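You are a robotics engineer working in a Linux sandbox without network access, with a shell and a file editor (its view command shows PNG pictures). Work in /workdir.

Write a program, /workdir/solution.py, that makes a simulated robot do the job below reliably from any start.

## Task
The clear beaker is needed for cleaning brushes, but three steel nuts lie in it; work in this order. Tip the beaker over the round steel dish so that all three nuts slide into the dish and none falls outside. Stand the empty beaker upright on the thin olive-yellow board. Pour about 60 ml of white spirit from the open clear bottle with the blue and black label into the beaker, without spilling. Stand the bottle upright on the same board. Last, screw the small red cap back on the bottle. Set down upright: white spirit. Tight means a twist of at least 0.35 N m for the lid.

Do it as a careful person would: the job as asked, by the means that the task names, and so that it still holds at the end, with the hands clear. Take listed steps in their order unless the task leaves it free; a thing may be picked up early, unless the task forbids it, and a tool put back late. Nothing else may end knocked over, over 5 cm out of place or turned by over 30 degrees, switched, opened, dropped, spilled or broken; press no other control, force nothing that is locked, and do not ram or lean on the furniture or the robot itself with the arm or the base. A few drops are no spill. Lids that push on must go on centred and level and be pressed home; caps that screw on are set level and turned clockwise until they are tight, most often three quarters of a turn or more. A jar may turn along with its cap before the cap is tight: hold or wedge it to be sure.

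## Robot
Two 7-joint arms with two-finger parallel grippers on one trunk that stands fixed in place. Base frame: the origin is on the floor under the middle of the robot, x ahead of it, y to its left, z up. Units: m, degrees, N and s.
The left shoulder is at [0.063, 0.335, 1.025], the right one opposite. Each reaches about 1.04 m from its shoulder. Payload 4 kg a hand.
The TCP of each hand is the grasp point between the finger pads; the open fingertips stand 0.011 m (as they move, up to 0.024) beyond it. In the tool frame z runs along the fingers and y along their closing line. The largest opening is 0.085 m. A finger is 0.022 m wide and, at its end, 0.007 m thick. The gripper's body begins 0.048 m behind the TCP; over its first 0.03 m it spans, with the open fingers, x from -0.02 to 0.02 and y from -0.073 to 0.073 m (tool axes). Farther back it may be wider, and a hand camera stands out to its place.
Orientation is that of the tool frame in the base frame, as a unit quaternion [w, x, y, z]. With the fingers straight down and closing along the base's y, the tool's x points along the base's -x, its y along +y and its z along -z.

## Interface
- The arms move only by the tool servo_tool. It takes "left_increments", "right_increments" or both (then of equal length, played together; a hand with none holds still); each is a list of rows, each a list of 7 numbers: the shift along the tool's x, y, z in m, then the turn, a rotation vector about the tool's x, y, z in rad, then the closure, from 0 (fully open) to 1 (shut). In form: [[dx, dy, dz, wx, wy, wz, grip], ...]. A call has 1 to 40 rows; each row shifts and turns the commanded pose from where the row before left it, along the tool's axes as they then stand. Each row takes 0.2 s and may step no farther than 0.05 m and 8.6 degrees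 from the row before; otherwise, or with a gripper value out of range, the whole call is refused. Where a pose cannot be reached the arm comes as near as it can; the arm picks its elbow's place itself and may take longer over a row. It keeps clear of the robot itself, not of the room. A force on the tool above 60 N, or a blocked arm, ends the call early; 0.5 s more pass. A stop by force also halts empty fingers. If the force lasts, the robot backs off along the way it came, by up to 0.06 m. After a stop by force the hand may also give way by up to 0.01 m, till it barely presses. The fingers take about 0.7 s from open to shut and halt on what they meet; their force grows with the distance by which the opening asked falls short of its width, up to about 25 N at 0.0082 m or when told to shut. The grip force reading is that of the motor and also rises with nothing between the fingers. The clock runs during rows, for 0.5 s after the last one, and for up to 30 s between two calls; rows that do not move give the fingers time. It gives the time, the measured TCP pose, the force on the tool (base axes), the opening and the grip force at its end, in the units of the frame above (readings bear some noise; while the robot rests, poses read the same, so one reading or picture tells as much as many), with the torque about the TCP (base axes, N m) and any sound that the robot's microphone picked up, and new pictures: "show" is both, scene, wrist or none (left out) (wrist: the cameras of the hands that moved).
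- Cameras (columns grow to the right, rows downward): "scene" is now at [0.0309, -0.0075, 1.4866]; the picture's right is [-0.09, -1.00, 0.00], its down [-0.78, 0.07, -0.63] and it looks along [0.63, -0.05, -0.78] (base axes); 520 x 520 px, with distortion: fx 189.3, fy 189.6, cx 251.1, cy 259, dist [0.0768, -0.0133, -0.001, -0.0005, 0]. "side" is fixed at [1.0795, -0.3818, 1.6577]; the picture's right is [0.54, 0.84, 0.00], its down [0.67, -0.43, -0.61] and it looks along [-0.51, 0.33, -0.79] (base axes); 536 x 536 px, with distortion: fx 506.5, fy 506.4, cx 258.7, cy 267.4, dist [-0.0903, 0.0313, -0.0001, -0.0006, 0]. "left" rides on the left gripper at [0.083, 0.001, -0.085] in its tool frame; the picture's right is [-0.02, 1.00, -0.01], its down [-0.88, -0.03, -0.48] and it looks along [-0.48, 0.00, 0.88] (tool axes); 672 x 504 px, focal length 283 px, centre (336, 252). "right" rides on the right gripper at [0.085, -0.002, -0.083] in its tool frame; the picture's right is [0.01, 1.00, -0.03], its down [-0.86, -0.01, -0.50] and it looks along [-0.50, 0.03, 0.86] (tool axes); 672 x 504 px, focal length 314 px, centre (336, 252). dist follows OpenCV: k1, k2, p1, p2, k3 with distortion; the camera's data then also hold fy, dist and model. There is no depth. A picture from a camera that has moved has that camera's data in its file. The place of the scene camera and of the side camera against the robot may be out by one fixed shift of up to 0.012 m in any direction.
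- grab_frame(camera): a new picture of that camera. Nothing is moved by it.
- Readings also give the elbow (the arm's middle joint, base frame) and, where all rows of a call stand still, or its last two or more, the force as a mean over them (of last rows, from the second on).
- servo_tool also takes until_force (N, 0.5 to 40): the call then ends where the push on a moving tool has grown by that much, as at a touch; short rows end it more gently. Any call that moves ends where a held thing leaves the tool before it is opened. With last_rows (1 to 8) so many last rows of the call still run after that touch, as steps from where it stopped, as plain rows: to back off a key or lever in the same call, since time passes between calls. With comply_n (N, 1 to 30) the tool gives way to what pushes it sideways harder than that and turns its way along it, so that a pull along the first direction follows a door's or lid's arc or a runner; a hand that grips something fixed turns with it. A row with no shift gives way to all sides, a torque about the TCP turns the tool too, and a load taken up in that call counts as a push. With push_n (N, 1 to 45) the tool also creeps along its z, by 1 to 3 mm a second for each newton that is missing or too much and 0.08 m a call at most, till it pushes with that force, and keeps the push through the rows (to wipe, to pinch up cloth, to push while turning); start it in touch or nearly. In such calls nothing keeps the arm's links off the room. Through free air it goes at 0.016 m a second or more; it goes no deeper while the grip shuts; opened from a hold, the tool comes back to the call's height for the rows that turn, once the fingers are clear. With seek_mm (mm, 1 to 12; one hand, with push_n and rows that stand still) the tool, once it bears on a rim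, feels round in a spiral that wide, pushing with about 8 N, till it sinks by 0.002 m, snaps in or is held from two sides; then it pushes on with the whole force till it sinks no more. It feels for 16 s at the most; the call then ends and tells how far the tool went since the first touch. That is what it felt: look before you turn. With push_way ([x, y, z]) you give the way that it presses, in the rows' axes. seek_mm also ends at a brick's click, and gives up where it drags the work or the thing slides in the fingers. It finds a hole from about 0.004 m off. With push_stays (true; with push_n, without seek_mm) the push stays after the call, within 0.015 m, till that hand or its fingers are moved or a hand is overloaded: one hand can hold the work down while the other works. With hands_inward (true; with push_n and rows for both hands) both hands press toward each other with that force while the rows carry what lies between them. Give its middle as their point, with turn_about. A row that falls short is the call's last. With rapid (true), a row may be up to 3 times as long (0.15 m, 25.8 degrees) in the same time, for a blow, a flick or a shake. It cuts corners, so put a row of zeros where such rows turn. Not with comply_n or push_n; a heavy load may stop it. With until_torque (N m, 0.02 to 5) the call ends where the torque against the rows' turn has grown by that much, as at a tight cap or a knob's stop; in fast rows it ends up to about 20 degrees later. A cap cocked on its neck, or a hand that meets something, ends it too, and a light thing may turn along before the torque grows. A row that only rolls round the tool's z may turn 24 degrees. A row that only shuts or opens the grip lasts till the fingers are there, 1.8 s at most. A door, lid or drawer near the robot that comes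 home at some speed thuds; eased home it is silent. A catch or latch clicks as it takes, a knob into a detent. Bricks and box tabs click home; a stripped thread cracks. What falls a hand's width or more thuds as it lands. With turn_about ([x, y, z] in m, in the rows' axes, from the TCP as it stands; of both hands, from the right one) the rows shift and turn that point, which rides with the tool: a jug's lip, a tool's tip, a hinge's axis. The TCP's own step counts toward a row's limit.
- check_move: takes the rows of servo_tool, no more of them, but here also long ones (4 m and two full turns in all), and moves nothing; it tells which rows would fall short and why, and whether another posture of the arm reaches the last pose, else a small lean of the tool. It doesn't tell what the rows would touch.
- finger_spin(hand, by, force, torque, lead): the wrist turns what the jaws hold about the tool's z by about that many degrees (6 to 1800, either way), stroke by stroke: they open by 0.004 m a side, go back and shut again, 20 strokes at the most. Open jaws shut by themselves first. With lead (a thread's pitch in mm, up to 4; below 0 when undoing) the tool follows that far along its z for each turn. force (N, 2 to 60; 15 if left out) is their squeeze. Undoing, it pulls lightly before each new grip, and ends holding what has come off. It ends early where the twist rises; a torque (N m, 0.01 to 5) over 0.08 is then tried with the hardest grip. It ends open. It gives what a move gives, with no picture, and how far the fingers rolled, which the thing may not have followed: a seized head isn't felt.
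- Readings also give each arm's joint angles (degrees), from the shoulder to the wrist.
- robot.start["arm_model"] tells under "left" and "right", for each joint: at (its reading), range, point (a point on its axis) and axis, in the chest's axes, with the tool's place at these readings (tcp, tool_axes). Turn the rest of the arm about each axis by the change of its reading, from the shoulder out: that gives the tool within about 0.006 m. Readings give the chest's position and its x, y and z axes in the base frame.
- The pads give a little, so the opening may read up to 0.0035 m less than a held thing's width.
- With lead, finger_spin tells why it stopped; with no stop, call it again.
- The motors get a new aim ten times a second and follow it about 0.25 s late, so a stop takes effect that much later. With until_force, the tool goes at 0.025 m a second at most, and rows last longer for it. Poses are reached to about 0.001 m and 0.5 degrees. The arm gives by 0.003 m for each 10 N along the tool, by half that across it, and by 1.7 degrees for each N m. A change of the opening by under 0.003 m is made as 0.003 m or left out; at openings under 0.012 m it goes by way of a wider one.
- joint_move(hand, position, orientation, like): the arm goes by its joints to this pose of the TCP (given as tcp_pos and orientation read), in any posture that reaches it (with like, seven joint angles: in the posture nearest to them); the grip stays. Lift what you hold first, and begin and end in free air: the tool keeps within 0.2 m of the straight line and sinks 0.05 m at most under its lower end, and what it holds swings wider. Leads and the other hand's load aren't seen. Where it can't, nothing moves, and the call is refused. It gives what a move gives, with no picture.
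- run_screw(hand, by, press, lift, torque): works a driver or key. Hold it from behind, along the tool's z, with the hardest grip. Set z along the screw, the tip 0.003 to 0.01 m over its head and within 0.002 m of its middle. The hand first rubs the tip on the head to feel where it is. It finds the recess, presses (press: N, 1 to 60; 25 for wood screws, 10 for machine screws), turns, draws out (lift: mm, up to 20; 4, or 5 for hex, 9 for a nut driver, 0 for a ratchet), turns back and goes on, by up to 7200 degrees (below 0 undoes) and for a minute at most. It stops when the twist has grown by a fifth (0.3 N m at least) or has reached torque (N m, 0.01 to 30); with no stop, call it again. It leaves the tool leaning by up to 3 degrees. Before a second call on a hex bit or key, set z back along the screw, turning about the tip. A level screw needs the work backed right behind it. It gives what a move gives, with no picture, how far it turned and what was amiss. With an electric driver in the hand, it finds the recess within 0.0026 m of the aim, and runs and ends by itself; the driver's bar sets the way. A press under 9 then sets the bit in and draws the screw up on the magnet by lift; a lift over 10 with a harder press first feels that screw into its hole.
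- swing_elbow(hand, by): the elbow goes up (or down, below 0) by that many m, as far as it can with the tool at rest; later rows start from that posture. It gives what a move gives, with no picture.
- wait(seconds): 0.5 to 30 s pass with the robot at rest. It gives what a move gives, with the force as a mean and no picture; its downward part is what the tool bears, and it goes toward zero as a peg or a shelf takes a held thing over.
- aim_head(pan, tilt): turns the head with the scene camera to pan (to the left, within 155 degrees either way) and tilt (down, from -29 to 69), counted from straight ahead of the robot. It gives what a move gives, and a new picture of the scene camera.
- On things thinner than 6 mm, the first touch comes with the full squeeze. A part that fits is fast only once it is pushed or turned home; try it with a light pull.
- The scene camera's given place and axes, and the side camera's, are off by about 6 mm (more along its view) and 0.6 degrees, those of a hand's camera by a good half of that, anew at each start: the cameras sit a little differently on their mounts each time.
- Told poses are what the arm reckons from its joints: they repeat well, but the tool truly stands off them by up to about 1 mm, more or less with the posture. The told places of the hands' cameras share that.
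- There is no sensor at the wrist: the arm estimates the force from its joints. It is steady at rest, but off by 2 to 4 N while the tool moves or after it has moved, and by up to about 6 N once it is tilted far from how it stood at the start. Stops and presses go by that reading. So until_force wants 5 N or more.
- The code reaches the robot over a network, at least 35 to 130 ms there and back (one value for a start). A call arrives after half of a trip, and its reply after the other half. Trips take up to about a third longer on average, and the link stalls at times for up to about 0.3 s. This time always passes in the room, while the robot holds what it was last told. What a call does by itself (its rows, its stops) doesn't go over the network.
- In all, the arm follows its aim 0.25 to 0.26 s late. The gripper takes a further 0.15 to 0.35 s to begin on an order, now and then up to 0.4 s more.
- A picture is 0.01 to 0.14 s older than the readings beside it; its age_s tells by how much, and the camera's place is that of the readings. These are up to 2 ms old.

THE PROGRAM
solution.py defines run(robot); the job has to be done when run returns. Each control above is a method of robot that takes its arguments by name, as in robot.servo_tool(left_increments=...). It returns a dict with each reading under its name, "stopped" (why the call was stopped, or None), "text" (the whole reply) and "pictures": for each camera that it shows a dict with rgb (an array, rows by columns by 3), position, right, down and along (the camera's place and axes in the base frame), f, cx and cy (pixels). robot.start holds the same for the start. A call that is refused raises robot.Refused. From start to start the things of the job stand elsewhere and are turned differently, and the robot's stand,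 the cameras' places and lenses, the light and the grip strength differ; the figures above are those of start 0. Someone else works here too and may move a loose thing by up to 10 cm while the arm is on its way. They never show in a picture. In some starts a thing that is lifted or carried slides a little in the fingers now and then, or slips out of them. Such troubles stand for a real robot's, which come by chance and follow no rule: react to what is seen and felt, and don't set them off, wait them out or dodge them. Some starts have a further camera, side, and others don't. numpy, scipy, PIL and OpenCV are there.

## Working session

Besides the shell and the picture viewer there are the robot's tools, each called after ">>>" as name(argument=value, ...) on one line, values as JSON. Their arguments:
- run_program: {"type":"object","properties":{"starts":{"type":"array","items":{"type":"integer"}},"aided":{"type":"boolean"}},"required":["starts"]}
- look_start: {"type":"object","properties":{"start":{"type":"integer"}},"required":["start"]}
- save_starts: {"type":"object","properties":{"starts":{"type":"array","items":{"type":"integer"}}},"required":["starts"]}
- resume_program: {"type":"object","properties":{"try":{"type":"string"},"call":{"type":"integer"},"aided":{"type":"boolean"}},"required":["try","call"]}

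Start 0 reads:
clock: 0.0
left_tcp_pos: [0.4594, 0.0217, 1.1873]
left_orientation: [0.0, 0.0, 1.0, 0.0]
left_ft_force: [0.0, 0.0, 0.0]
left_wrist_torque: [0.0, 0.0, 0.0]
left_grip_width: 0.0851
left_grip_force: 0.1
left_joint angles: [32.6, 30.4, -12.3, 40.1, 6.5, 110.0, 138.9]
left_elbow: [0.2409, 0.2209, 1.3889]
right_tcp_pos: [0.358, -0.2897, 1.1487]
right_orientation: [0.001, 0.001, 1.0, 0.0]
right_ft_force: [0.0, 0.0, 0.0]
right_wrist_torque: [0.0, 0.0, 0.0]
right_grip_width: 0.0851
right_grip_force: 0.0
right_joint angles: [115.2, -32.1, 63.1, 91.0, 29.2, 102.9, 131.0]
right_elbow: [0.1609, -0.5241, 1.384]
chest position: [0.0001, 0.0001, 1.0248]
chest axes: [[1.0, -0.0002, 0.0], [0.0002, 1.0, 0.0], [0.0, 0.0, 1.0]]
head pan, tilt: [-5.0, 51.1]
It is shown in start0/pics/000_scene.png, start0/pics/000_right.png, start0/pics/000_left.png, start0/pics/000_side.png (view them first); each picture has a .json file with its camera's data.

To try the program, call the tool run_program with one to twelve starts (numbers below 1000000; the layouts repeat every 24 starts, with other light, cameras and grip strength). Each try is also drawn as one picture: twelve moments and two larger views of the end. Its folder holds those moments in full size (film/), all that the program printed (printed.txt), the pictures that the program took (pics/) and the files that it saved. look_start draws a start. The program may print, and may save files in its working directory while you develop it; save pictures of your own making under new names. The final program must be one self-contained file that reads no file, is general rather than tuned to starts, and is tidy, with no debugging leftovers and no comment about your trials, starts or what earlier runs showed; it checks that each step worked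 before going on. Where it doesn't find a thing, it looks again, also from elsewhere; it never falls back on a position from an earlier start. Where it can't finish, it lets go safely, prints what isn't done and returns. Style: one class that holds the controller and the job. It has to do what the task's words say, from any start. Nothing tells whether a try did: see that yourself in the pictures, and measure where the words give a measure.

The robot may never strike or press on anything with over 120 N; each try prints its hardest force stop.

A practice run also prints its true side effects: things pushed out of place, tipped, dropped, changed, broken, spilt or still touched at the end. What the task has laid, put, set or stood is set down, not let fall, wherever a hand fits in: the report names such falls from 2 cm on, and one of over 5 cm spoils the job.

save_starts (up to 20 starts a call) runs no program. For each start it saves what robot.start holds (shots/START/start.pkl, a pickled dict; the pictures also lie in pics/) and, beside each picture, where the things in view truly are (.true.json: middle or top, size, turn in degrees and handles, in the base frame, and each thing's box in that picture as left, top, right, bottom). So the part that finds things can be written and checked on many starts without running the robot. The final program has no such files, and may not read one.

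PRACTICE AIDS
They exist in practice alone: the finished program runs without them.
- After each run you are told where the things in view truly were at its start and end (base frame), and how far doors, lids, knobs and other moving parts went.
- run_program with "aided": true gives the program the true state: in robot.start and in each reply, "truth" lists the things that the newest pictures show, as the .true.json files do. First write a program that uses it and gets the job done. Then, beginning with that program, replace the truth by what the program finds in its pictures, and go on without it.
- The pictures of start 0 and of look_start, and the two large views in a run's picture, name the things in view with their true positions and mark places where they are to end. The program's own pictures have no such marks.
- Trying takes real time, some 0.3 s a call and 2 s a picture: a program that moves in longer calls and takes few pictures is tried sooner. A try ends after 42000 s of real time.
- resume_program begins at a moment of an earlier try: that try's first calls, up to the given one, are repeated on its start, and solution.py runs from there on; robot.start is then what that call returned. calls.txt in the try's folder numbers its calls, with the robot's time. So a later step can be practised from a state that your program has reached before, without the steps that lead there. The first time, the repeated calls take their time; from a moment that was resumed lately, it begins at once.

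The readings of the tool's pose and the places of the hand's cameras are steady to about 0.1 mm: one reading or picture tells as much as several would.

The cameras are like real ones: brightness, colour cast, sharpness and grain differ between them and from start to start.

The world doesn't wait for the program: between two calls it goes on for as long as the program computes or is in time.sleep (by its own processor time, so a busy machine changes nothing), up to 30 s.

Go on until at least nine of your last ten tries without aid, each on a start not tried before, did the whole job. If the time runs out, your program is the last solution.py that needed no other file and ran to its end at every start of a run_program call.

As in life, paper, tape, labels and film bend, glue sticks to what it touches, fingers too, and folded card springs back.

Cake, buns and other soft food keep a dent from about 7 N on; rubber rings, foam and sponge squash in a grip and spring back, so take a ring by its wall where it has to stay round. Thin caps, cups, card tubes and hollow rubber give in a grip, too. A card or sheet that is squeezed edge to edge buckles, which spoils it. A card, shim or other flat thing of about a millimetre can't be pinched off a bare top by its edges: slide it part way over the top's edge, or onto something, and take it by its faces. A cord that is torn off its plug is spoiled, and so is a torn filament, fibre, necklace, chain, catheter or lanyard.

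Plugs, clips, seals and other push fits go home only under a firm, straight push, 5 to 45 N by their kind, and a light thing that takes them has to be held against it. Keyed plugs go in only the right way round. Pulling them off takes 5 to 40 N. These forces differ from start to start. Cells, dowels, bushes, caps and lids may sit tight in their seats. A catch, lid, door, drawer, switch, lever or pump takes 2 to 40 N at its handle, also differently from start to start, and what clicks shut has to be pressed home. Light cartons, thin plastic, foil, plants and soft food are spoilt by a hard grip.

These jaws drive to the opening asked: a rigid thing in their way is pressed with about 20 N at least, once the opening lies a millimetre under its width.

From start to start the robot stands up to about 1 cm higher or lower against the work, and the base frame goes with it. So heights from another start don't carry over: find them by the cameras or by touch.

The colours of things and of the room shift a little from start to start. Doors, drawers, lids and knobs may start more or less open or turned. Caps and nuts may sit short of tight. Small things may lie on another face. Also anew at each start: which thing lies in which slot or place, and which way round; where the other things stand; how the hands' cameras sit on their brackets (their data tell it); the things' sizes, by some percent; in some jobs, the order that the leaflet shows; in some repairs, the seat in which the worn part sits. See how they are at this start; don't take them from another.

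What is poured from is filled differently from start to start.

```bash
cd /workdir; ls -laR . | head -50; for f in start0/pics/*.json; do echo $f; cat $f; echo; done; nproc; free -g; python3 -V
```

```text
.:
total 16
drwxr-xr-x  4 agent agent 4096 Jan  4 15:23 .
drwxr-xr-x 22 root  root  4096 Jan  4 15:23 ..
drwxr-xr-x  2 agent agent 4096 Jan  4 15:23 pics
drwxr-xr-x  3 agent agent 4096 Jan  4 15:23 start0

./pics:
total 8
drwxr-xr-x 2 agent agent 4096 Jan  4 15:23 .
drwxr-xr-x 4 agent agent 4096 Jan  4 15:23 ..

./start0:
total 12
drwxr-xr-x 3 agent agent 4096 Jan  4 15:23 .
drwxr-xr-x 4 agent agent 4096 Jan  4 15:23 ..
drwxr-xr-x 2 agent agent 4096 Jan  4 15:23 pics

./start0/pics:
total 1608
drwxr-xr-x 2 agent agent   4096 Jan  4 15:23 .
drwxr-xr-x 3 agent agent   4096 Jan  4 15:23 ..
-rw-r--r-- 1 agent agent    196 Jan  1  1970 000_left.json
-rw-r--r-- 1 agent agent 472379 Jan  1  1970 000_left.png
-rw-r--r-- 1 agent agent    198 Jan  1  1970 000_right.json
-rw-r--r-- 1 agent agent 452012 Jan  1  1970 000_right.png
-rw-r--r-- 1 agent agent    277 Jan  1  1970 000_scene.json
-rw-r--r-- 1 agent agent 344057 Jan  1  1970 000_scene.png
-rw-r--r-- 1 agent agent    277 Jan  1  1970 000_side.json
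-rw-r--r-- 1 agent agent 347493 Jan  1  1970 000_side.png
start0/pics/000_left.json
{"position": [0.3768, 0.0236, 1.2731], "right": [0.0223, 0.9996, 0.0134], "down": [0.8769, -0.0259, 0.48], "along": [0.4802, 0.0011, -0.8772], "f": 282.6, "cx": 336.0, "cy": 252.0, "age_s": 0.034}
start0/pics/000_right.json
{"position": [0.274, -0.2916, 1.2305], "right": [-0.0111, 0.9994, 0.0321], "down": [0.863, -0.0068, 0.5052], "along": [0.5051, 0.0334, -0.8624], "f": 313.8, "cx": 336.0, "cy": 252.0, "age_s": 0.023}
start0/pics/000_scene.json
{"position": [0.0309, -0.0075, 1.4866], "right": [-0.0867, -0.9962, 0.0], "down": [-0.775, 0.0674, -0.6283], "along": [0.626, -0.0545, -0.7779], "f": 189.3, "cx": 251.1, "cy": 259.0, "fy": 189.6, "dist": [0.0768, -0.0133, -0.001, -0.0005, 0], "model": "radial", "age_s": 0.038}
start0/pics/000_side.json
{"position": [1.0795, -0.3818, 1.6577], "right": [0.5369, 0.8436, 0.0], "down": [0.6691, -0.4258, -0.6091], "along": [-0.5138, 0.327, -0.7931], "f": 506.5, "cx": 258.7, "cy": 267.4, "fy": 506.4, "dist": [-0.0903, 0.0313, -0.0001, -0.0006, 0], "model": "radial", "age_s": 0.043}
2
               total        used        free      shared  buff/cache   available
Mem:               3           0           3           0           0           3
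Swap:              0           0           0
Python 3.13.15
```

View /workdir/start0/pics/000_scene.png

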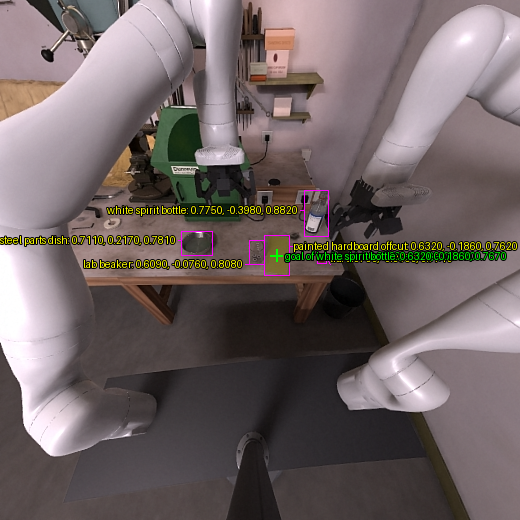

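View /workdir/start0/pics/000_right.png

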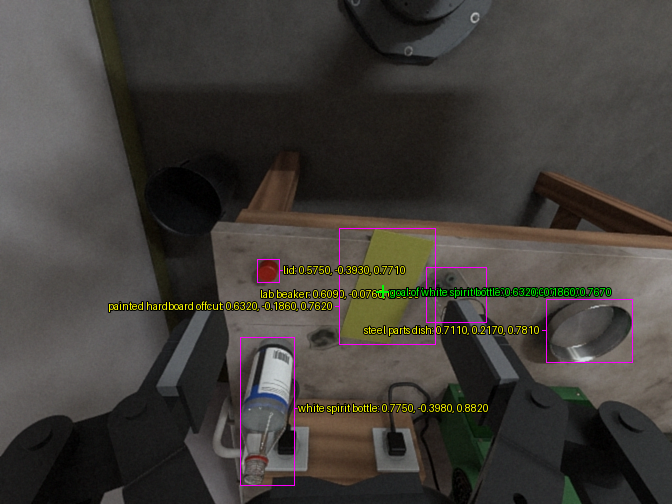

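View /workdir/start0/pics/000_left.png

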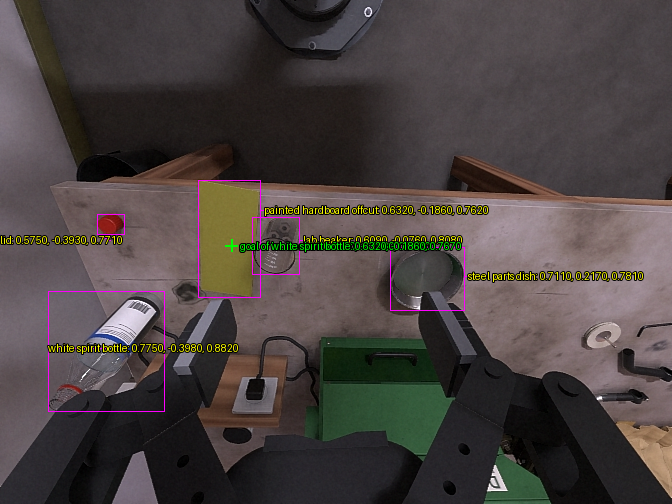

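View /workdir/start0/pics/000_side.png

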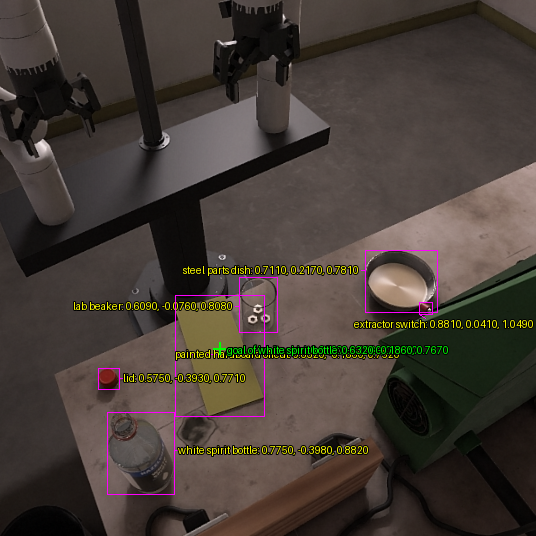

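>>> save_starts(starts=[0,1,2,3,4,5,6,7,8,9,10,11])

```text
shots/0: start.pkl, pics/000_scene.true.json, pics/000_right.true.json, pics/000_left.true.json, pics/000_side.true.json
shots/1: start.pkl, pics/000_scene.true.json, pics/000_right.true.json, pics/000_left.true.json, pics/000_side.true.json
shots/2: start.pkl, pics/000_scene.true.json, pics/000_right.true.json, pics/000_left.true.json, pics/000_side.true.json
shots/3: start.pkl, pics/000_scene.true.json, pics/000_right.true.json, pics/000_left.true.json, pics/000_side.true.json
shots/4: start.pkl, pics/000_scene.true.json, pics/000_right.true.json, pics/000_left.true.json, pics/000_side.true.json
shots/5: start.pkl, pics/000_scene.true.json, pics/000_right.true.json, pics/000_left.true.json, pics/000_side.true.json
shots/6: start.pkl, pics/000_scene.true.json, pics/000_right.true.json, pics/000_left.true.json, pics/000_side.true.json
shots/7: start.pkl, pics/000_scene.true.json, pics/000_right.true.json, pics/000_left.true.json, pics/000_side.true.json
shots/8: start.pkl, pics/000_scene.true.json, pics/000_right.true.json, pics/000_left.true.json, pics/000_side.true.json
shots/9: start.pkl, pics/000_scene.true.json, pics/000_right.true.json, pics/000_left.true.json, pics/000_side.true.json
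shots/10: start.pkl, pics/000_scene.true.json, pics/000_right.true.json, pics/000_left.true.json, pics/000_side.true.json
shots/11: start.pkl, pics/000_scene.true.json, pics/000_right.true.json, pics/000_left.true.json, pics/000_side.true.json
```

```bash
cd /workdir; ls -R shots/0; for f in shots/0/pics/*.true.json; do echo $f; cat $f; echo; done; python3 -c "
import pickle,numpy as np
d=pickle.load(open('shots/0/start.pkl','rb'))
for k,v in d.items():
    if k=='pictures':
        for c,p in v.items(): print(c,{a:(b if a!='rgb' else b.shape) for a,b in p.items()})
    else: print(k,v)
"; pip list 2>/dev/null
```

```text
shots/0:
pics
start.pkl

shots/0/pics:
000_left.json
000_left.png
000_left.true.json
000_right.json
000_right.png
000_right.true.json
000_scene.json
000_scene.png
000_scene.true.json
000_side.json
000_side.png
000_side.true.json
shots/0/pics/000_left.true.json
{"time_s": 0.0, "things": [{"name": "lab beaker", "centre": [0.609, -0.076, 0.808], "size": [0.075, 0.071, 0.095], "yaw": 63.0, "tilt": 0, "foot_top_z": [0.76, 0.855], "box": [252, 217, 299, 274]}, {"name": "steel parts dish", "centre": [0.711, 0.217, 0.781], "size": [0.15, 0.146, 0.042], "yaw": -148.0, "tilt": 0, "foot_top_z": [0.76, 0.802], "box": [390, 247, 464, 310]}, {"name": "painted hardboard offcut", "centre": [0.632, -0.186, 0.762], "size": [0.109, 0.247, 0.004], "yaw": -103.0, "tilt": 0, "foot_top_z": [0.76, 0.764], "box": [198, 180, 260, 297]}, {"name": "white spirit bottle", "centre": [0.775, -0.398, 0.882], "size": [0.076, 0.076, 0.243], "yaw": 116.0, "tilt": 0, "foot_top_z": [0.76, 1.003], "box": [48, 291, 164, 411]}, {"name": "extractor switch", "centre": [0.881, 0.041, 1.049], "handles": [[0.878, 0.041, 1.048]], "moves": "turns", "axis": [0.08, 1.0, 0.0], "pivot": [0.901, 0.039,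 1.059], "now": -0.0, "shut_open": [0.0, 50.0]}, {"name": "lid", "centre": [0.575, -0.393, 0.771], "size": [0.035, 0.035, 0.022], "yaw": -141.0, "tilt": 0, "foot_top_z": [0.76, 0.782], "box": [97, 214, 124, 234]}]}
shots/0/pics/000_right.true.json
{"time_s": 0.0, "things": [{"name": "lab beaker", "centre": [0.609, -0.076, 0.808], "size": [0.075, 0.071, 0.095], "yaw": 63.0, "tilt": 0, "foot_top_z": [0.76, 0.855], "box": [426, 267, 486, 322]}, {"name": "steel parts dish", "centre": [0.711, 0.217, 0.781], "size": [0.15, 0.146, 0.042], "yaw": -148.0, "tilt": 0, "foot_top_z": [0.76, 0.802], "box": [546, 299, 632, 362]}, {"name": "painted hardboard offcut", "centre": [0.632, -0.186, 0.762], "size": [0.109, 0.247, 0.004], "yaw": -103.0, "tilt": 0, "foot_top_z": [0.76, 0.764], "box": [339, 228, 435, 344]}, {"name": "white spirit bottle", "centre": [0.775, -0.398, 0.882], "size": [0.076, 0.076, 0.243], "yaw": 116.0, "tilt": 0, "foot_top_z": [0.76, 1.003], "box": [240, 337, 294, 485]}, {"name": "extractor switch", "centre": [0.881, 0.041, 1.049], "handles": [[0.878, 0.041, 1.048]], "moves": "turns", "axis": [0.08, 1.0, 0.0], "pivot": [0.901, 0.039, 1.059], "now": -0.0, "shut_open": [0.0, 50.0]}, {"name": "lid", "centre": [0.575, -0.393, 0.771], "size": [0.035, 0.035, 0.022], "yaw": -141.0, "tilt": 0, "foot_top_z": [0.76, 0.782], "box": [257, 259, 279, 282]}]}
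shots/0/pics/000_scene.true.json
{"time_s": 0.0, "things": [{"name": "lab beaker", "centre": [0.609, -0.076, 0.808], "size": [0.075, 0.071, 0.095], "yaw": 63.0, "tilt": 0, "foot_top_z": [0.76, 0.855], "box": [249, 240, 264, 264]}, {"name": "steel parts dish", "centre": [0.711, 0.217, 0.781], "size": [0.15, 0.146, 0.042], "yaw": -148.0, "tilt": 0, "foot_top_z": [0.76, 0.802], "box": [181, 231, 212, 255]}, {"name": "painted hardboard offcut", "centre": [0.632, -0.186, 0.762], "size": [0.109, 0.247, 0.004], "yaw": -103.0, "tilt": 0, "foot_top_z": [0.76, 0.764], "box": [264, 235, 289, 275]}, {"name": "white spirit bottle", "centre": [0.775, -0.398, 0.882], "size": [0.076, 0.076, 0.243], "yaw": 116.0, "tilt": 0, "foot_top_z": [0.76, 1.003], "box": [304, 190, 328, 236]}, {"name": "extractor switch", "centre": [0.881, 0.041, 1.049], "handles": [[0.878, 0.041, 1.048]], "moves": "turns", "axis": [0.08, 1.0, 0.0], "pivot": [0.901, 0.039, 1.059], "now": -0.0, "shut_open": [0.0, 50.0]}, {"name": "lid", "centre": [0.575, -0.393, 0.771], "size": [0.035, 0.035, 0.022], "yaw": -141.0, "tilt": 0, "foot_top_z": [0.76, 0.782], "box": [317, 254, 326, 263]}]}
shots/0/pics/000_side.true.json
{"time_s": 0.0, "things": [{"name": "lab beaker", "centre": [0.609, -0.076, 0.808], "size": [0.075, 0.071, 0.095], "yaw": 63.0, "tilt": 0, "foot_top_z": [0.76, 0.855], "box": [239, 277, 277, 332]}, {"name": "steel parts dish", "centre": [0.711, 0.217, 0.781], "size": [0.15, 0.146, 0.042], "yaw": -148.0, "tilt": 0, "foot_top_z": [0.76, 0.802], "box": [365, 250, 437, 312]}, {"name": "painted hardboard offcut", "centre": [0.632, -0.186, 0.762], "size": [0.109, 0.247, 0.004], "yaw": -103.0, "tilt": 0, "foot_top_z": [0.76, 0.764], "box": [175, 295, 264, 416]}, {"name": "white spirit bottle", "centre": [0.775,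 -0.398, 0.882], "size": [0.076, 0.076, 0.243], "yaw": 116.0, "tilt": 0, "foot_top_z": [0.76, 1.003], "box": [107, 412, 174, 494]}, {"name": "extractor switch", "centre": [0.881, 0.041, 1.049], "handles": [[0.878, 0.041, 1.048]], "moves": "turns", "axis": [0.08, 1.0, 0.0], "pivot": [0.901, 0.039, 1.059], "now": -0.0, "shut_open": [0.0, 50.0], "box": [419, 302, 432, 314]}, {"name": "lid", "centre": [0.575, -0.393, 0.771], "size": [0.035, 0.035, 0.022], "yaw": -141.0, "tilt": 0, "foot_top_z": [0.76, 0.782], "box": [98, 368, 119, 389]}]}
stopped None
text clock: 0.0
left_tcp_pos: [0.4594, 0.0217, 1.1873]
left_orientation: [0.0, 0.0, 1.0, 0.0]
left_ft_force: [0.0, 0.0, 0.0]
left_wrist_torque: [0.0, 0.0, 0.0]
left_grip_width: 0.0851
left_grip_force: 0.1
left_joint angles: [32.6, 30.4, -12.3, 40.1, 6.5, 110.0, 138.9]
left_elbow: [0.2409, 0.2209, 1.3889]
right_tcp_pos: [0.358, -0.2897, 1.1487]
right_orientation: [0.001, 0.001, 1.0, 0.0]
right_ft_force: [0.0, 0.0, 0.0]
right_wrist_torque: [0.0, 0.0, 0.0]
right_grip_width: 0.0851
right_grip_force: 0.0
right_joint angles: [115.2, -32.1, 63.1, 91.0, 29.2, 102.9, 131.0]
right_elbow: [0.1609, -0.5241, 1.384]
chest position: [0.0001, 0.0001, 1.0248]
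chest axes: [[1.0, -0.0002, 0.0], [0.0002, 1.0, 0.0], [0.0, 0.0, 1.0]]
head pan, tilt: [-5.0, 51.1]
clock 0.0
left_tcp_pos [0.4594, 0.0217, 1.1873]
left_orientation [0.0, 0.0, 1.0, 0.0]
left_ft_force [0.0, 0.0, 0.0]
left_wrist_torque [0.0, 0.0, 0.0]
left_grip_width 0.0851
left_grip_force 0.1
left_joint angles [32.6, 30.4, -12.3, 40.1, 6.5, 110.0, 138.9]
left_elbow [0.2409, 0.2209, 1.3889]
right_tcp_pos [0.358, -0.2897, 1.1487]
right_orientation [0.001, 0.001, 1.0, 0.0]
right_ft_force [0.0, 0.0, 0.0]
right_wrist_torque [0.0, 0.0, 0.0]
right_grip_width 0.0851
right_grip_force 0.0
right_joint angles [115.2, -32.1, 63.1, 91.0, 29.2, 102.9, 131.0]
right_elbow [0.1609, -0.5241, 1.384]
chest position [0.0001, 0.0001, 1.0248]
chest axes [[1.0, -0.0002, 0.0], [0.0002, 1.0, 0.0], [0.0, 0.0, 1.0]]
head pan, tilt [-5.0, 51.1]
scene {'position': array([ 0.0309, -0.0075,  1.4866]), 'right': array([-0.0867, -0.9962,  0.    ]), 'down': array([-0.775 ,  0.0674, -0.6283]), 'along': array([ 0.626 , -0.0545, -0.7779]), 'f': 189.3, 'cx': 251.1, 'cy': 259.0, 'fy': 189.6, 'dist': array([ 0.0768, -0.0133, -0.001 , -0.0005,  0.    ]), 'model': 'radial', 'age_s': 0.038, 'rgb': (520, 520, 3)}
right {'position': array([ 0.274 , -0.2916,  1.2305]), 'right': array([-0.0111,  0.9994,  0.0321]), 'down': array([ 0.863 , -0.0068,  0.5052]), 'along': array([ 0.5051,  0.0334, -0.8624]), 'f': 313.8, 'cx': 336.0, 'cy': 252.0, 'age_s': 0.023, 'rgb': (504, 672, 3)}
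left {'position': array([0.3768, 0.0236, 1.2731]), 'right': array([0.0223, 0.9996, 0.0134]), 'down': array([ 0.8769, -0.0259,  0.48  ]), 'along': array([ 0.4802,  0.0011, -0.8772]), 'f': 282.6, 'cx': 336.0, 'cy': 252.0, 'age_s': 0.034, 'rgb': (504, 672, 3)}
side {'position': array([ 1.0795, -0.3818,  1.6577]), 'right': array([0.5369, 0.8436, 0.    ]), 'down': array([ 0.6691, -0.4258, -0.6091]), 'along': array([-0.5138,  0.327 , -0.7931]), 'f': 506.5, 'cx': 258.7, 'cy': 267.4, 'fy': 506.4, 'dist': array([-0.0903,  0.0313, -0.0001, -0.0006,  0.    ]), 'model': 'radial', 'age_s': 0.043, 'rgb': (536, 536, 3)}
arm_model {'left': {'at': [32.63, 30.36, -12.25, 40.05, 6.53, 110.02, 138.94], 'range': [[-175.0, 175.0], [-126.0, 126.0], [-175.0, 175.0], [2.0, 145.0], [-175.0, 175.0], [-117.0, 117.0], [-175.0, 175.0]], 'point': [[0.06, 0.33, -0.1284], [0.0629, 0.3345, 0.0], [0.1559, 0.2826, 0.1815], [0.2411, 0.2206, 0.3638], [0.3845, 0.0876, 0.4359], [0.4595, 0.0221, 0.4722], [0.4594, 0.0219, 0.3047]], 'axis': [[0.0, 0.0, -1.0], [0.5393, 0.8421, 0.0], [0.4256, -0.2725, 0.8629], [0.6812, 0.7242, -0.1073], [0.7091, -0.6162, 0.3427], [0.6561, 0.7547, -0.0005], [0.0, -0.0006, -1.0]], 'slides': [False, False, False, False, False, False, False], 'tcp': [0.4594, 0.0218, 0.1627], 'tool_axes': [[-1.0, -0.0009, 0.0], [-0.0009, 1.0, -0.0006], [0.0, -0.0006, -1.0]]}, 'right': {'at': [115.25, -32.07, 63.15, 90.99, 29.21, 102.93, 131.01], 'range': [[-175.0, 175.0], [-126.0, 126.0], [-175.0, 175.0], [2.0, 145.0], [-175.0, 175.0], [-117.0, 117.0], [-175.0, 175.0]], 'point': [[0.06, -0.33, -0.1284], [0.0649, -0.3277, 0.0], [0.1183, -0.426, 0.1783], [0.1612, -0.5239, 0.3596], [0.2899, -0.3676, 0.4095], [0.3576, -0.2896, 0.4334], [0.3578, -0.2896, 0.2659]], 'axis': [[0.0, 0.0, 1.0], [-0.9045, -0.4265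, 0.0], [-0.2264, 0.4802, -0.8474], [-0.731, 0.4912, 0.4737], [-0.6397, -0.7349, -0.2252], [-0.7539, 0.6569, -0.0021], [-0.0025, 0.0003, 1.0]], 'slides': [False, False, False, False, False, False, False], 'tcp': [0.3582, -0.2896, 0.1239], 'tool_axes': [[-1.0, 0.001, -0.0025], [0.001, 1.0, -0.0003], [0.0025, -0.0003, -1.0]]}}
```

```bash
cd /workdir; mkdir -p dev; cat > dev/summ.py <<'E'
import pickle,json,glob,sys,os
import numpy as np
def truth(s):
    T={}
    for f in glob.glob(f'/workdir/shots/{s}/pics/*.true.json'):
        for t in json.load(open(f))['things']: T[t['name']]=t
    return T
if __name__=='__main__':
  for s in sorted(int(x) for x in os.listdir('shots')):
    d=pickle.load(open(f'shots/{s}/start.pkl','rb'))
    print('==',s,list(d['pictures']),d['left_tcp_pos'],d['right_tcp_pos'],d['head pan, tilt'],d['chest position'],[ (c,p['f'],p['rgb'].shape[:2], 'dist' in p) for c,p in d['pictures'].items()])
    print('   ',d['left_joint angles'],d['right_joint angles'],d['left_orientation'],d['right_orientation'])
    for n,t in sorted(truth(s).items()):
        print('   ',n,t['centre'],t.get('size'),t.get('yaw'),t.get('tilt'),t.get('foot_top_z'))
E
python3 dev/summ.py
```

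```text
== 0 ['scene', 'right', 'left', 'side'] [0.4594, 0.0217, 1.1873] [0.358, -0.2897, 1.1487] [-5.0, 51.1] [0.0001, 0.0001, 1.0248] [('scene', 189.3, (520, 520), True), ('right', 313.8, (504, 672), False), ('left', 282.6, (504, 672), False), ('side', 506.5, (536, 536), True)]
    [32.6, 30.4, -12.3, 40.1, 6.5, 110.0, 138.9] [115.2, -32.1, 63.1, 91.0, 29.2, 102.9, 131.0] [0.0, 0.0, 1.0, 0.0] [0.001, 0.001, 1.0, 0.0]
    extractor switch [0.881, 0.041, 1.049] None None None None
    lab beaker [0.609, -0.076, 0.808] [0.075, 0.071, 0.095] 63.0 0 [0.76, 0.855]
    lid [0.575, -0.393, 0.771] [0.035, 0.035, 0.022] -141.0 0 [0.76, 0.782]
    painted hardboard offcut [0.632, -0.186, 0.762] [0.109, 0.247, 0.004] -103.0 0 [0.76, 0.764]
    steel parts dish [0.711, 0.217, 0.781] [0.15, 0.146, 0.042] -148.0 0 [0.76, 0.802]
    white spirit bottle [0.775, -0.398, 0.882] [0.076, 0.076, 0.243] 116.0 0 [0.76, 1.003]
== 1 ['scene', 'right', 'left', 'side'] [0.4155, 0.1964, 1.1206] [0.3461, -0.1471, 1.213] [15.3, 53.7] [-0.0001, 0.0, 1.0249] [('scene', 213.0, (520, 520), True), ('right', 281.0, (504, 672), False), ('left', 326.6, (504, 672), False), ('side', 475.8, (536, 536), True)]
    [-1.1, 10.6, -26.7, 82.2, 4.7, 88.3, 154.7] [27.4, 4.9, -5.7, 70.6, 0.5, 104.4, 147.0] [0.0, 0.0, 1.0, -0.001] [0.001, 0.0, 1.0, 0.0]
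    lab beaker [0.733, -0.012, 0.814] [0.075, 0.071, 0.095] 149.0 0 [0.767, 0.862]
    painted hardboard offcut [0.621, -0.056, 0.769] [0.115, 0.233, 0.004] 0.0 0 [0.767, 0.771]
    steel nut [0.724, 0.003, 0.774] [0.021, 0.018, 0.008] 149.0 0 [0.771, 0.778]
    steel parts dish [0.603, 0.489, 0.788] [0.15, 0.146, 0.042] 120.0 0 [0.767, 0.809]
    white spirit bottle [0.841, -0.162, 0.888] [0.076, 0.076, 0.243] -161.0 0 [0.767, 1.01]
== 2 ['scene', 'right', 'left', 'side'] [0.3665, 0.0846, 1.1837] [0.3892, -0.2451, 1.1693] [-1.4, 50.0] [0.0, 0.0001, 1.0248] [('scene', 213.2, (520, 520), True), ('right', 298.7, (504, 672), False), ('left', 308.9, (504, 672), False), ('side', 687.5, (536, 536), True)]
    [34.4, 11.6, -5.6, 68.2, 1.1, 100.3, 140.4] [-44.9, 14.4, -77.4, 78.6, 14.2, 97.9, 149.9] [0.0, 0.0, 1.0, 0.0] [0.0, 0.0, 1.0, 0.0]
    lab beaker [0.665, 0.081, 0.8] [0.075, 0.071, 0.095] 76.0 0 [0.753, 0.848]
    painted hardboard offcut [0.611, -0.109, 0.755] [0.112, 0.237, 0.004] -67.0 0 [0.753, 0.757]
    steel parts dish [0.633, 0.302, 0.774] [0.15, 0.146, 0.042] 74.0 0 [0.753, 0.795]
    white spirit bottle [0.731, -0.397, 0.874] [0.076, 0.076, 0.243] 146.0 0 [0.753, 0.996]
== 3 ['scene', 'right', 'left', 'side'] [0.3511, 0.1348, 1.1656] [0.4167, -0.1942, 1.1409] [4.0, 45.5] [0.0001, 0.0, 1.0247] [('scene', 257.1, (520, 520), True), ('right', 300.5, (504, 672), False), ('left', 327.1, (504, 672), False), ('side', 465.5, (536, 536), True)]
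    [30.6, 5.3, -3.4, 79.1, 0.3, 95.7, 146.0] [-13.1, 13.4, -44.5, 77.8, 9.3, 92.6, 149.8] [0.0, 0.0, 1.0, 0.0] [0.0, 0.0, 1.0, 0.0]
    lab beaker [0.703, 0.078, 0.806] [0.075, 0.071, 0.095] 112.0 0 [0.758, 0.853]
    lid [0.623, -0.322, 0.769] [0.035, 0.035, 0.022] -123.0 0 [0.758, 0.78]
    painted hardboard offcut [0.768, -0.144, 0.76] [0.11, 0.244, 0.004] 164.0 0 [0.758, 0.762]
    steel parts dish [0.707, 0.486, 0.779] [0.15, 0.146, 0.042] -45.0 0 [0.758, 0.8]
    white spirit bottle [0.764, -0.357, 0.88] [0.076, 0.076, 0.243] -130.0 0 [0.758, 1.001]
== 4 ['scene', 'right', 'left', 'side'] [0.3607, 0.1073, 1.2012] [0.3267, -0.1871, 1.1977] [4.4, 34.8] [0.0001, 0.0, 1.025] [('scene', 266.7, (520, 520), True), ('right', 301.2, (504, 672), False), ('left', 317.0, (504, 672), False), ('side', 419.3, (536, 536), True)]
    [32.3, 9.5, -5.2, 67.6, 0.9, 103.0, 142.8] [38.1, -1.0, 9.9, 79.7, 0.2, 101.3, 151.8] [0.0, 0.0, 1.0, 0.0] [0.0, 0.001, 1.0, 0.0]
    lab beaker [0.658, 0.092, 0.804] [0.075, 0.071, 0.095] -172.0 0 [0.756, 0.851]
    painted hardboard offcut [0.693, -0.092, 0.758] [0.11, 0.244, 0.004] -14.0 0 [0.756, 0.76]
    steel parts dish [0.817, 0.53, 0.777] [0.15, 0.146, 0.042] 116.0 0 [0.756, 0.798]
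    white spirit bottle [0.816, -0.323, 0.878] [0.076, 0.076, 0.243] 4.0 0 [0.756, 0.999]
== 5 ['scene', 'right', 'left', 'side'] [0.4333, 0.1533, 1.1051] [0.3182, -0.201, 1.21] [6.3, 39.0] [0.0, 0.0001, 1.0248] [('scene', 210.8, (520, 520), True), ('right', 329.7, (504, 672), False), ('left', 305.9, (504, 672), False), ('side', 528.2, (536, 536), True)]
    [-0.8, 17.0, -36.3, 78.8, 10.0, 87.3, 145.1] [97.9, -8.7, 60.1, 80.0, 7.7, 104.2, 143.8] [0.0, 0.0, 1.0, 0.0] [0.0, 0.0, 1.0, 0.0]
    lab beaker [0.82, 0.118, 0.799] [0.075, 0.071, 0.095] 94.0 0 [0.751, 0.846]
    painted hardboard offcut [0.659, -0.123, 0.753] [0.11, 0.239, 0.004] 145.0 0 [0.751, 0.755]
    steel parts dish [0.84, 0.434, 0.772] [0.15, 0.146, 0.042] -129.0 0 [0.751, 0.793]
    white spirit bottle [0.799, -0.333, 0.873] [0.076, 0.076, 0.243] 50.0 0 [0.751, 0.994]
== 6 ['scene', 'right', 'left', 'side'] [0.4598, -0.0007, 1.149] [0.3698, -0.2735, 1.1822] [-3.2, 49.5] [0.0, -0.0001, 1.0248] [('scene', 215.4, (520, 520), True), ('right', 290.6, (504, 672), False), ('left', 282.5, (504, 672), False), ('side', 462.2, (536, 536), True)]
    [34.0, 31.0, -12.5, 46.4, 6.5, 103.1, 136.7] [119.8, -28.0, 68.5, 82.5, 27.1, 106.5, 134.4] [0.0, 0.0, 1.0, 0.0] [0.0, 0.001, 1.0, 0.0]
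    extractor switch [0.84, 0.052, 1.044] None None None None
    lab beaker [0.552, -0.029, 0.802] [0.075, 0.071, 0.095] -3.0 0 [0.754, 0.849]
    painted hardboard offcut [0.658, -0.256, 0.756] [0.112, 0.24, 0.004] 115.0 0 [0.754, 0.758]
    steel nut [0.566, -0.037, 0.763] [0.018, 0.016, 0.008] -3.0 0 [0.758, 0.767]
    steel parts dish [0.704, 0.332, 0.775] [0.15, 0.146, 0.042] 143.0 0 [0.754, 0.796]
    white spirit bottle [0.641, -0.438, 0.876] [0.076, 0.076, 0.243] 143.0 0 [0.754, 0.997]
== 7 ['scene', 'right', 'left', 'side'] [0.4519, 0.599, 1.1066] [0.3296, -0.1813, 1.2278] [-1.3, 50.3] [0.0001, 0.0001, 1.0249] [('scene', 211.5, (520, 520), True), ('right', 286.6, (504, 672), False), ('left', 280.4, (504, 672), False), ('side', 617.9, (536, 536), True)]
    [-15.7, 23.6, 31.5, 67.9, -12.1, 91.5, -135.4] [28.6, 1.0, 0.0, 72.0, 0.0, 107.0, 151.4] [0.001, 0.0, 1.0, 0.0] [0.0, 0.0, 1.0, 0.0]
    lab beaker [0.798, 0.102, 0.8] [0.075, 0.071, 0.095] 162.0 0 [0.752, 0.847]
    painted hardboard offcut [0.718, -0.181, 0.754] [0.109, 0.249, 0.004] 78.0 0 [0.752, 0.756]
    steel parts dish [0.668, 0.279, 0.773] [0.15, 0.146, 0.042] -178.0 0 [0.752, 0.794]
    white spirit bottle [0.743, -0.347, 0.874] [0.076, 0.076, 0.243] -53.0 0 [0.752, 0.995]
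== 8 ['scene', 'right', 'left', 'side'] [0.3283, 0.553, 1.1065] [0.3466, -0.1472, 1.2022] [4.4, 47.7] [0.0, 0.0, 1.025] [('scene', 255.5, (520, 520), True), ('right', 325.0, (504, 672), False), ('left', 319.1, (504, 672), False), ('side', 528.7, (536, 536), True)]
    [-30.3, 4.6, 10.7, 90.6, -0.9, 84.8, -139.0] [31.2, 4.4, -1.3, 73.2, 0.1, 102.3, 147.5] [0.0, -0.001, 1.0, 0.0] [0.001, 0.001, 1.0, 0.0]
    lab beaker [0.775, 0.147, 0.8] [0.075, 0.071, 0.095] 175.0 0 [0.752, 0.847]
    painted hardboard offcut [0.65, -0.096, 0.754] [0.112, 0.241, 0.004] 111.0 0 [0.752, 0.756]
    steel parts dish [0.697, 0.49, 0.773] [0.15, 0.146, 0.042] 154.0 0 [0.752, 0.794]
    white spirit bottle [0.747, -0.312, 0.874] [0.076, 0.076, 0.243] 23.0 0 [0.752, 0.995]
== 9 ['scene', 'right', 'left', 'side'] [0.4476, 0.1053, 1.1328] [0.3232, -0.1923, 1.2308] [-2.2, 47.7] [-0.0, -0.0, 1.0246] [('scene', 229.1, (520, 520), True), ('right', 323.6, (504, 672), False), ('left', 281.3, (504, 672), False), ('side', 538.1, (536, 536), True)]
    [16.9, 20.0, -20.6, 67.5, 7.0, 93.7, 144.1] [33.1, -0.5, 5.6, 72.9, 0.0, 107.6, 152.6] [0.001, 0.0, 1.0, 0.0] [0.0, 0.0, 1.0, 0.0]
    lab beaker [0.611, 0.084, 0.802] [0.075, 0.071, 0.095] -43.0 0 [0.754, 0.849]
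    painted hardboard offcut [0.74, -0.139, 0.756] [0.111, 0.245, 0.004] -136.0 0 [0.754, 0.758]
    steel parts dish [0.738, 0.358, 0.775] [0.15, 0.146, 0.042] 90.0 0 [0.754, 0.796]
    white spirit bottle [0.784, -0.374, 0.876] [0.076, 0.076, 0.243] 142.0 0 [0.754, 0.997]
== 10 ['scene', 'right', 'left', 'side'] [0.3345, 0.1715, 1.2157] [0.4177, -0.1923, 1.1226] [9.4, 35.4] [0.0002, 0.0001, 1.0249] [('scene', 269.2, (520, 520), True), ('right', 304.3, (504, 672), False), ('left', 342.9, (504, 672), False), ('side', 544.0, (536, 536), True)]
    [32.7, 1.8, 3.1, 73.5, -0.1, 104.8, 150.4] [-25.5, 19.6, -66.5, 80.6, 17.9, 91.3, 140.8] [-0.001, 0.0, 1.0, 0.0] [0.0, -0.001, 1.0, 0.0]
    lab beaker [0.819, 0.121, 0.816] [0.075, 0.071, 0.095] 86.0 0 [0.769, 0.864]
    lid [0.666, -0.259, 0.78] [0.035, 0.035, 0.022] -118.0 0 [0.769, 0.791]
    painted hardboard offcut [0.67, 0.111, 0.771] [0.113, 0.235, 0.004] 14.0 0 [0.769, 0.773]
    steel parts dish [0.677, 0.452, 0.79] [0.15, 0.146, 0.042] -148.0 0 [0.769, 0.811]
    white spirit bottle [0.847, -0.236, 0.89] [0.076, 0.076, 0.243] -165.0 0 [0.769, 1.012]
== 11 ['scene', 'right', 'left', 'side'] [0.356, 0.1214, 1.1575] [0.3742, -0.2666, 1.1986] [0.7, 49.0] [0.0, 0.0001, 1.0248] [('scene', 197.4, (520, 520), True), ('right', 307.7, (504, 672), False), ('left', 325.5, (504, 672), False), ('side', 551.6, (536, 536), True)]
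    [33.7, 6.7, -1.5, 78.9, 0.1, 94.5, 144.8] [114.0, -16.0, 79.9, 78.4, 16.4, 103.9, 149.5] [0.0, 0.0, 1.0, 0.0] [0.001, 0.001, 1.0, 0.0]
    lab beaker [0.714, 0.087, 0.81] [0.075, 0.071, 0.095] 21.0 0 [0.763, 0.858]
    painted hardboard offcut [0.726, -0.127, 0.764] [0.109, 0.248, 0.004] 64.0 0 [0.763, 0.766]
    steel parts dish [0.772, 0.34, 0.784] [0.15, 0.146, 0.042] -151.0 0 [0.763, 0.805]
    white spirit bottle [0.785, -0.368, 0.884] [0.076, 0.076, 0.243] -21.0 0 [0.763, 1.006]
```

```bash
cd /workdir; cat > dev/mont.py <<'E'
import sys,cv2,numpy as np
def mont(files,out,cols=3,w=None):
    ims=[cv2.imread(f) if isinstance(f,str) else f for f in files]
    ims=[i for i in ims if i is not None]
    if w: ims=[cv2.resize(i,(w,int(i.shape[0]*w/i.shape[1])),interpolation=cv2.INTER_AREA if w<i.shape[1] else cv2.INTER_CUBIC) for i in ims]
    H=max(i.shape[0] for i in ims);W=max(i.shape[1] for i in ims)
    rows=(len(ims)+cols-1)//cols
    M=np.zeros((rows*H,cols*W,3),np.uint8)
    for k,i in enumerate(ims):
        M[k//cols*H:k//cols*H+i.shape[0],k%cols*W:k%cols*W+i.shape[1]]=i
    cv2.imwrite(out,M)
if __name__=='__main__':
    mont(sys.argv[4:],sys.argv[1],int(sys.argv[2]),int(sys.argv[3]) or None)
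E
python3 dev/mont.py /tmp/a.png 3 0 shots/{0,1,2,3,4,5}/pics/000_left.png;python3 dev/mont.py /tmp/b.png 3 0 shots/{0,1,2,3,4,5}/pics/000_right.png; python3 dev/mont.py /tmp/c.png 3 0 shots/{0,1,2,3,4,5}/pics/000_scene.png;  python3 dev/mont.py /tmp/d.png 3 0 shots/{0,1,2,3,4,5}/pics/000_side.png
```

```text
(no output)
```

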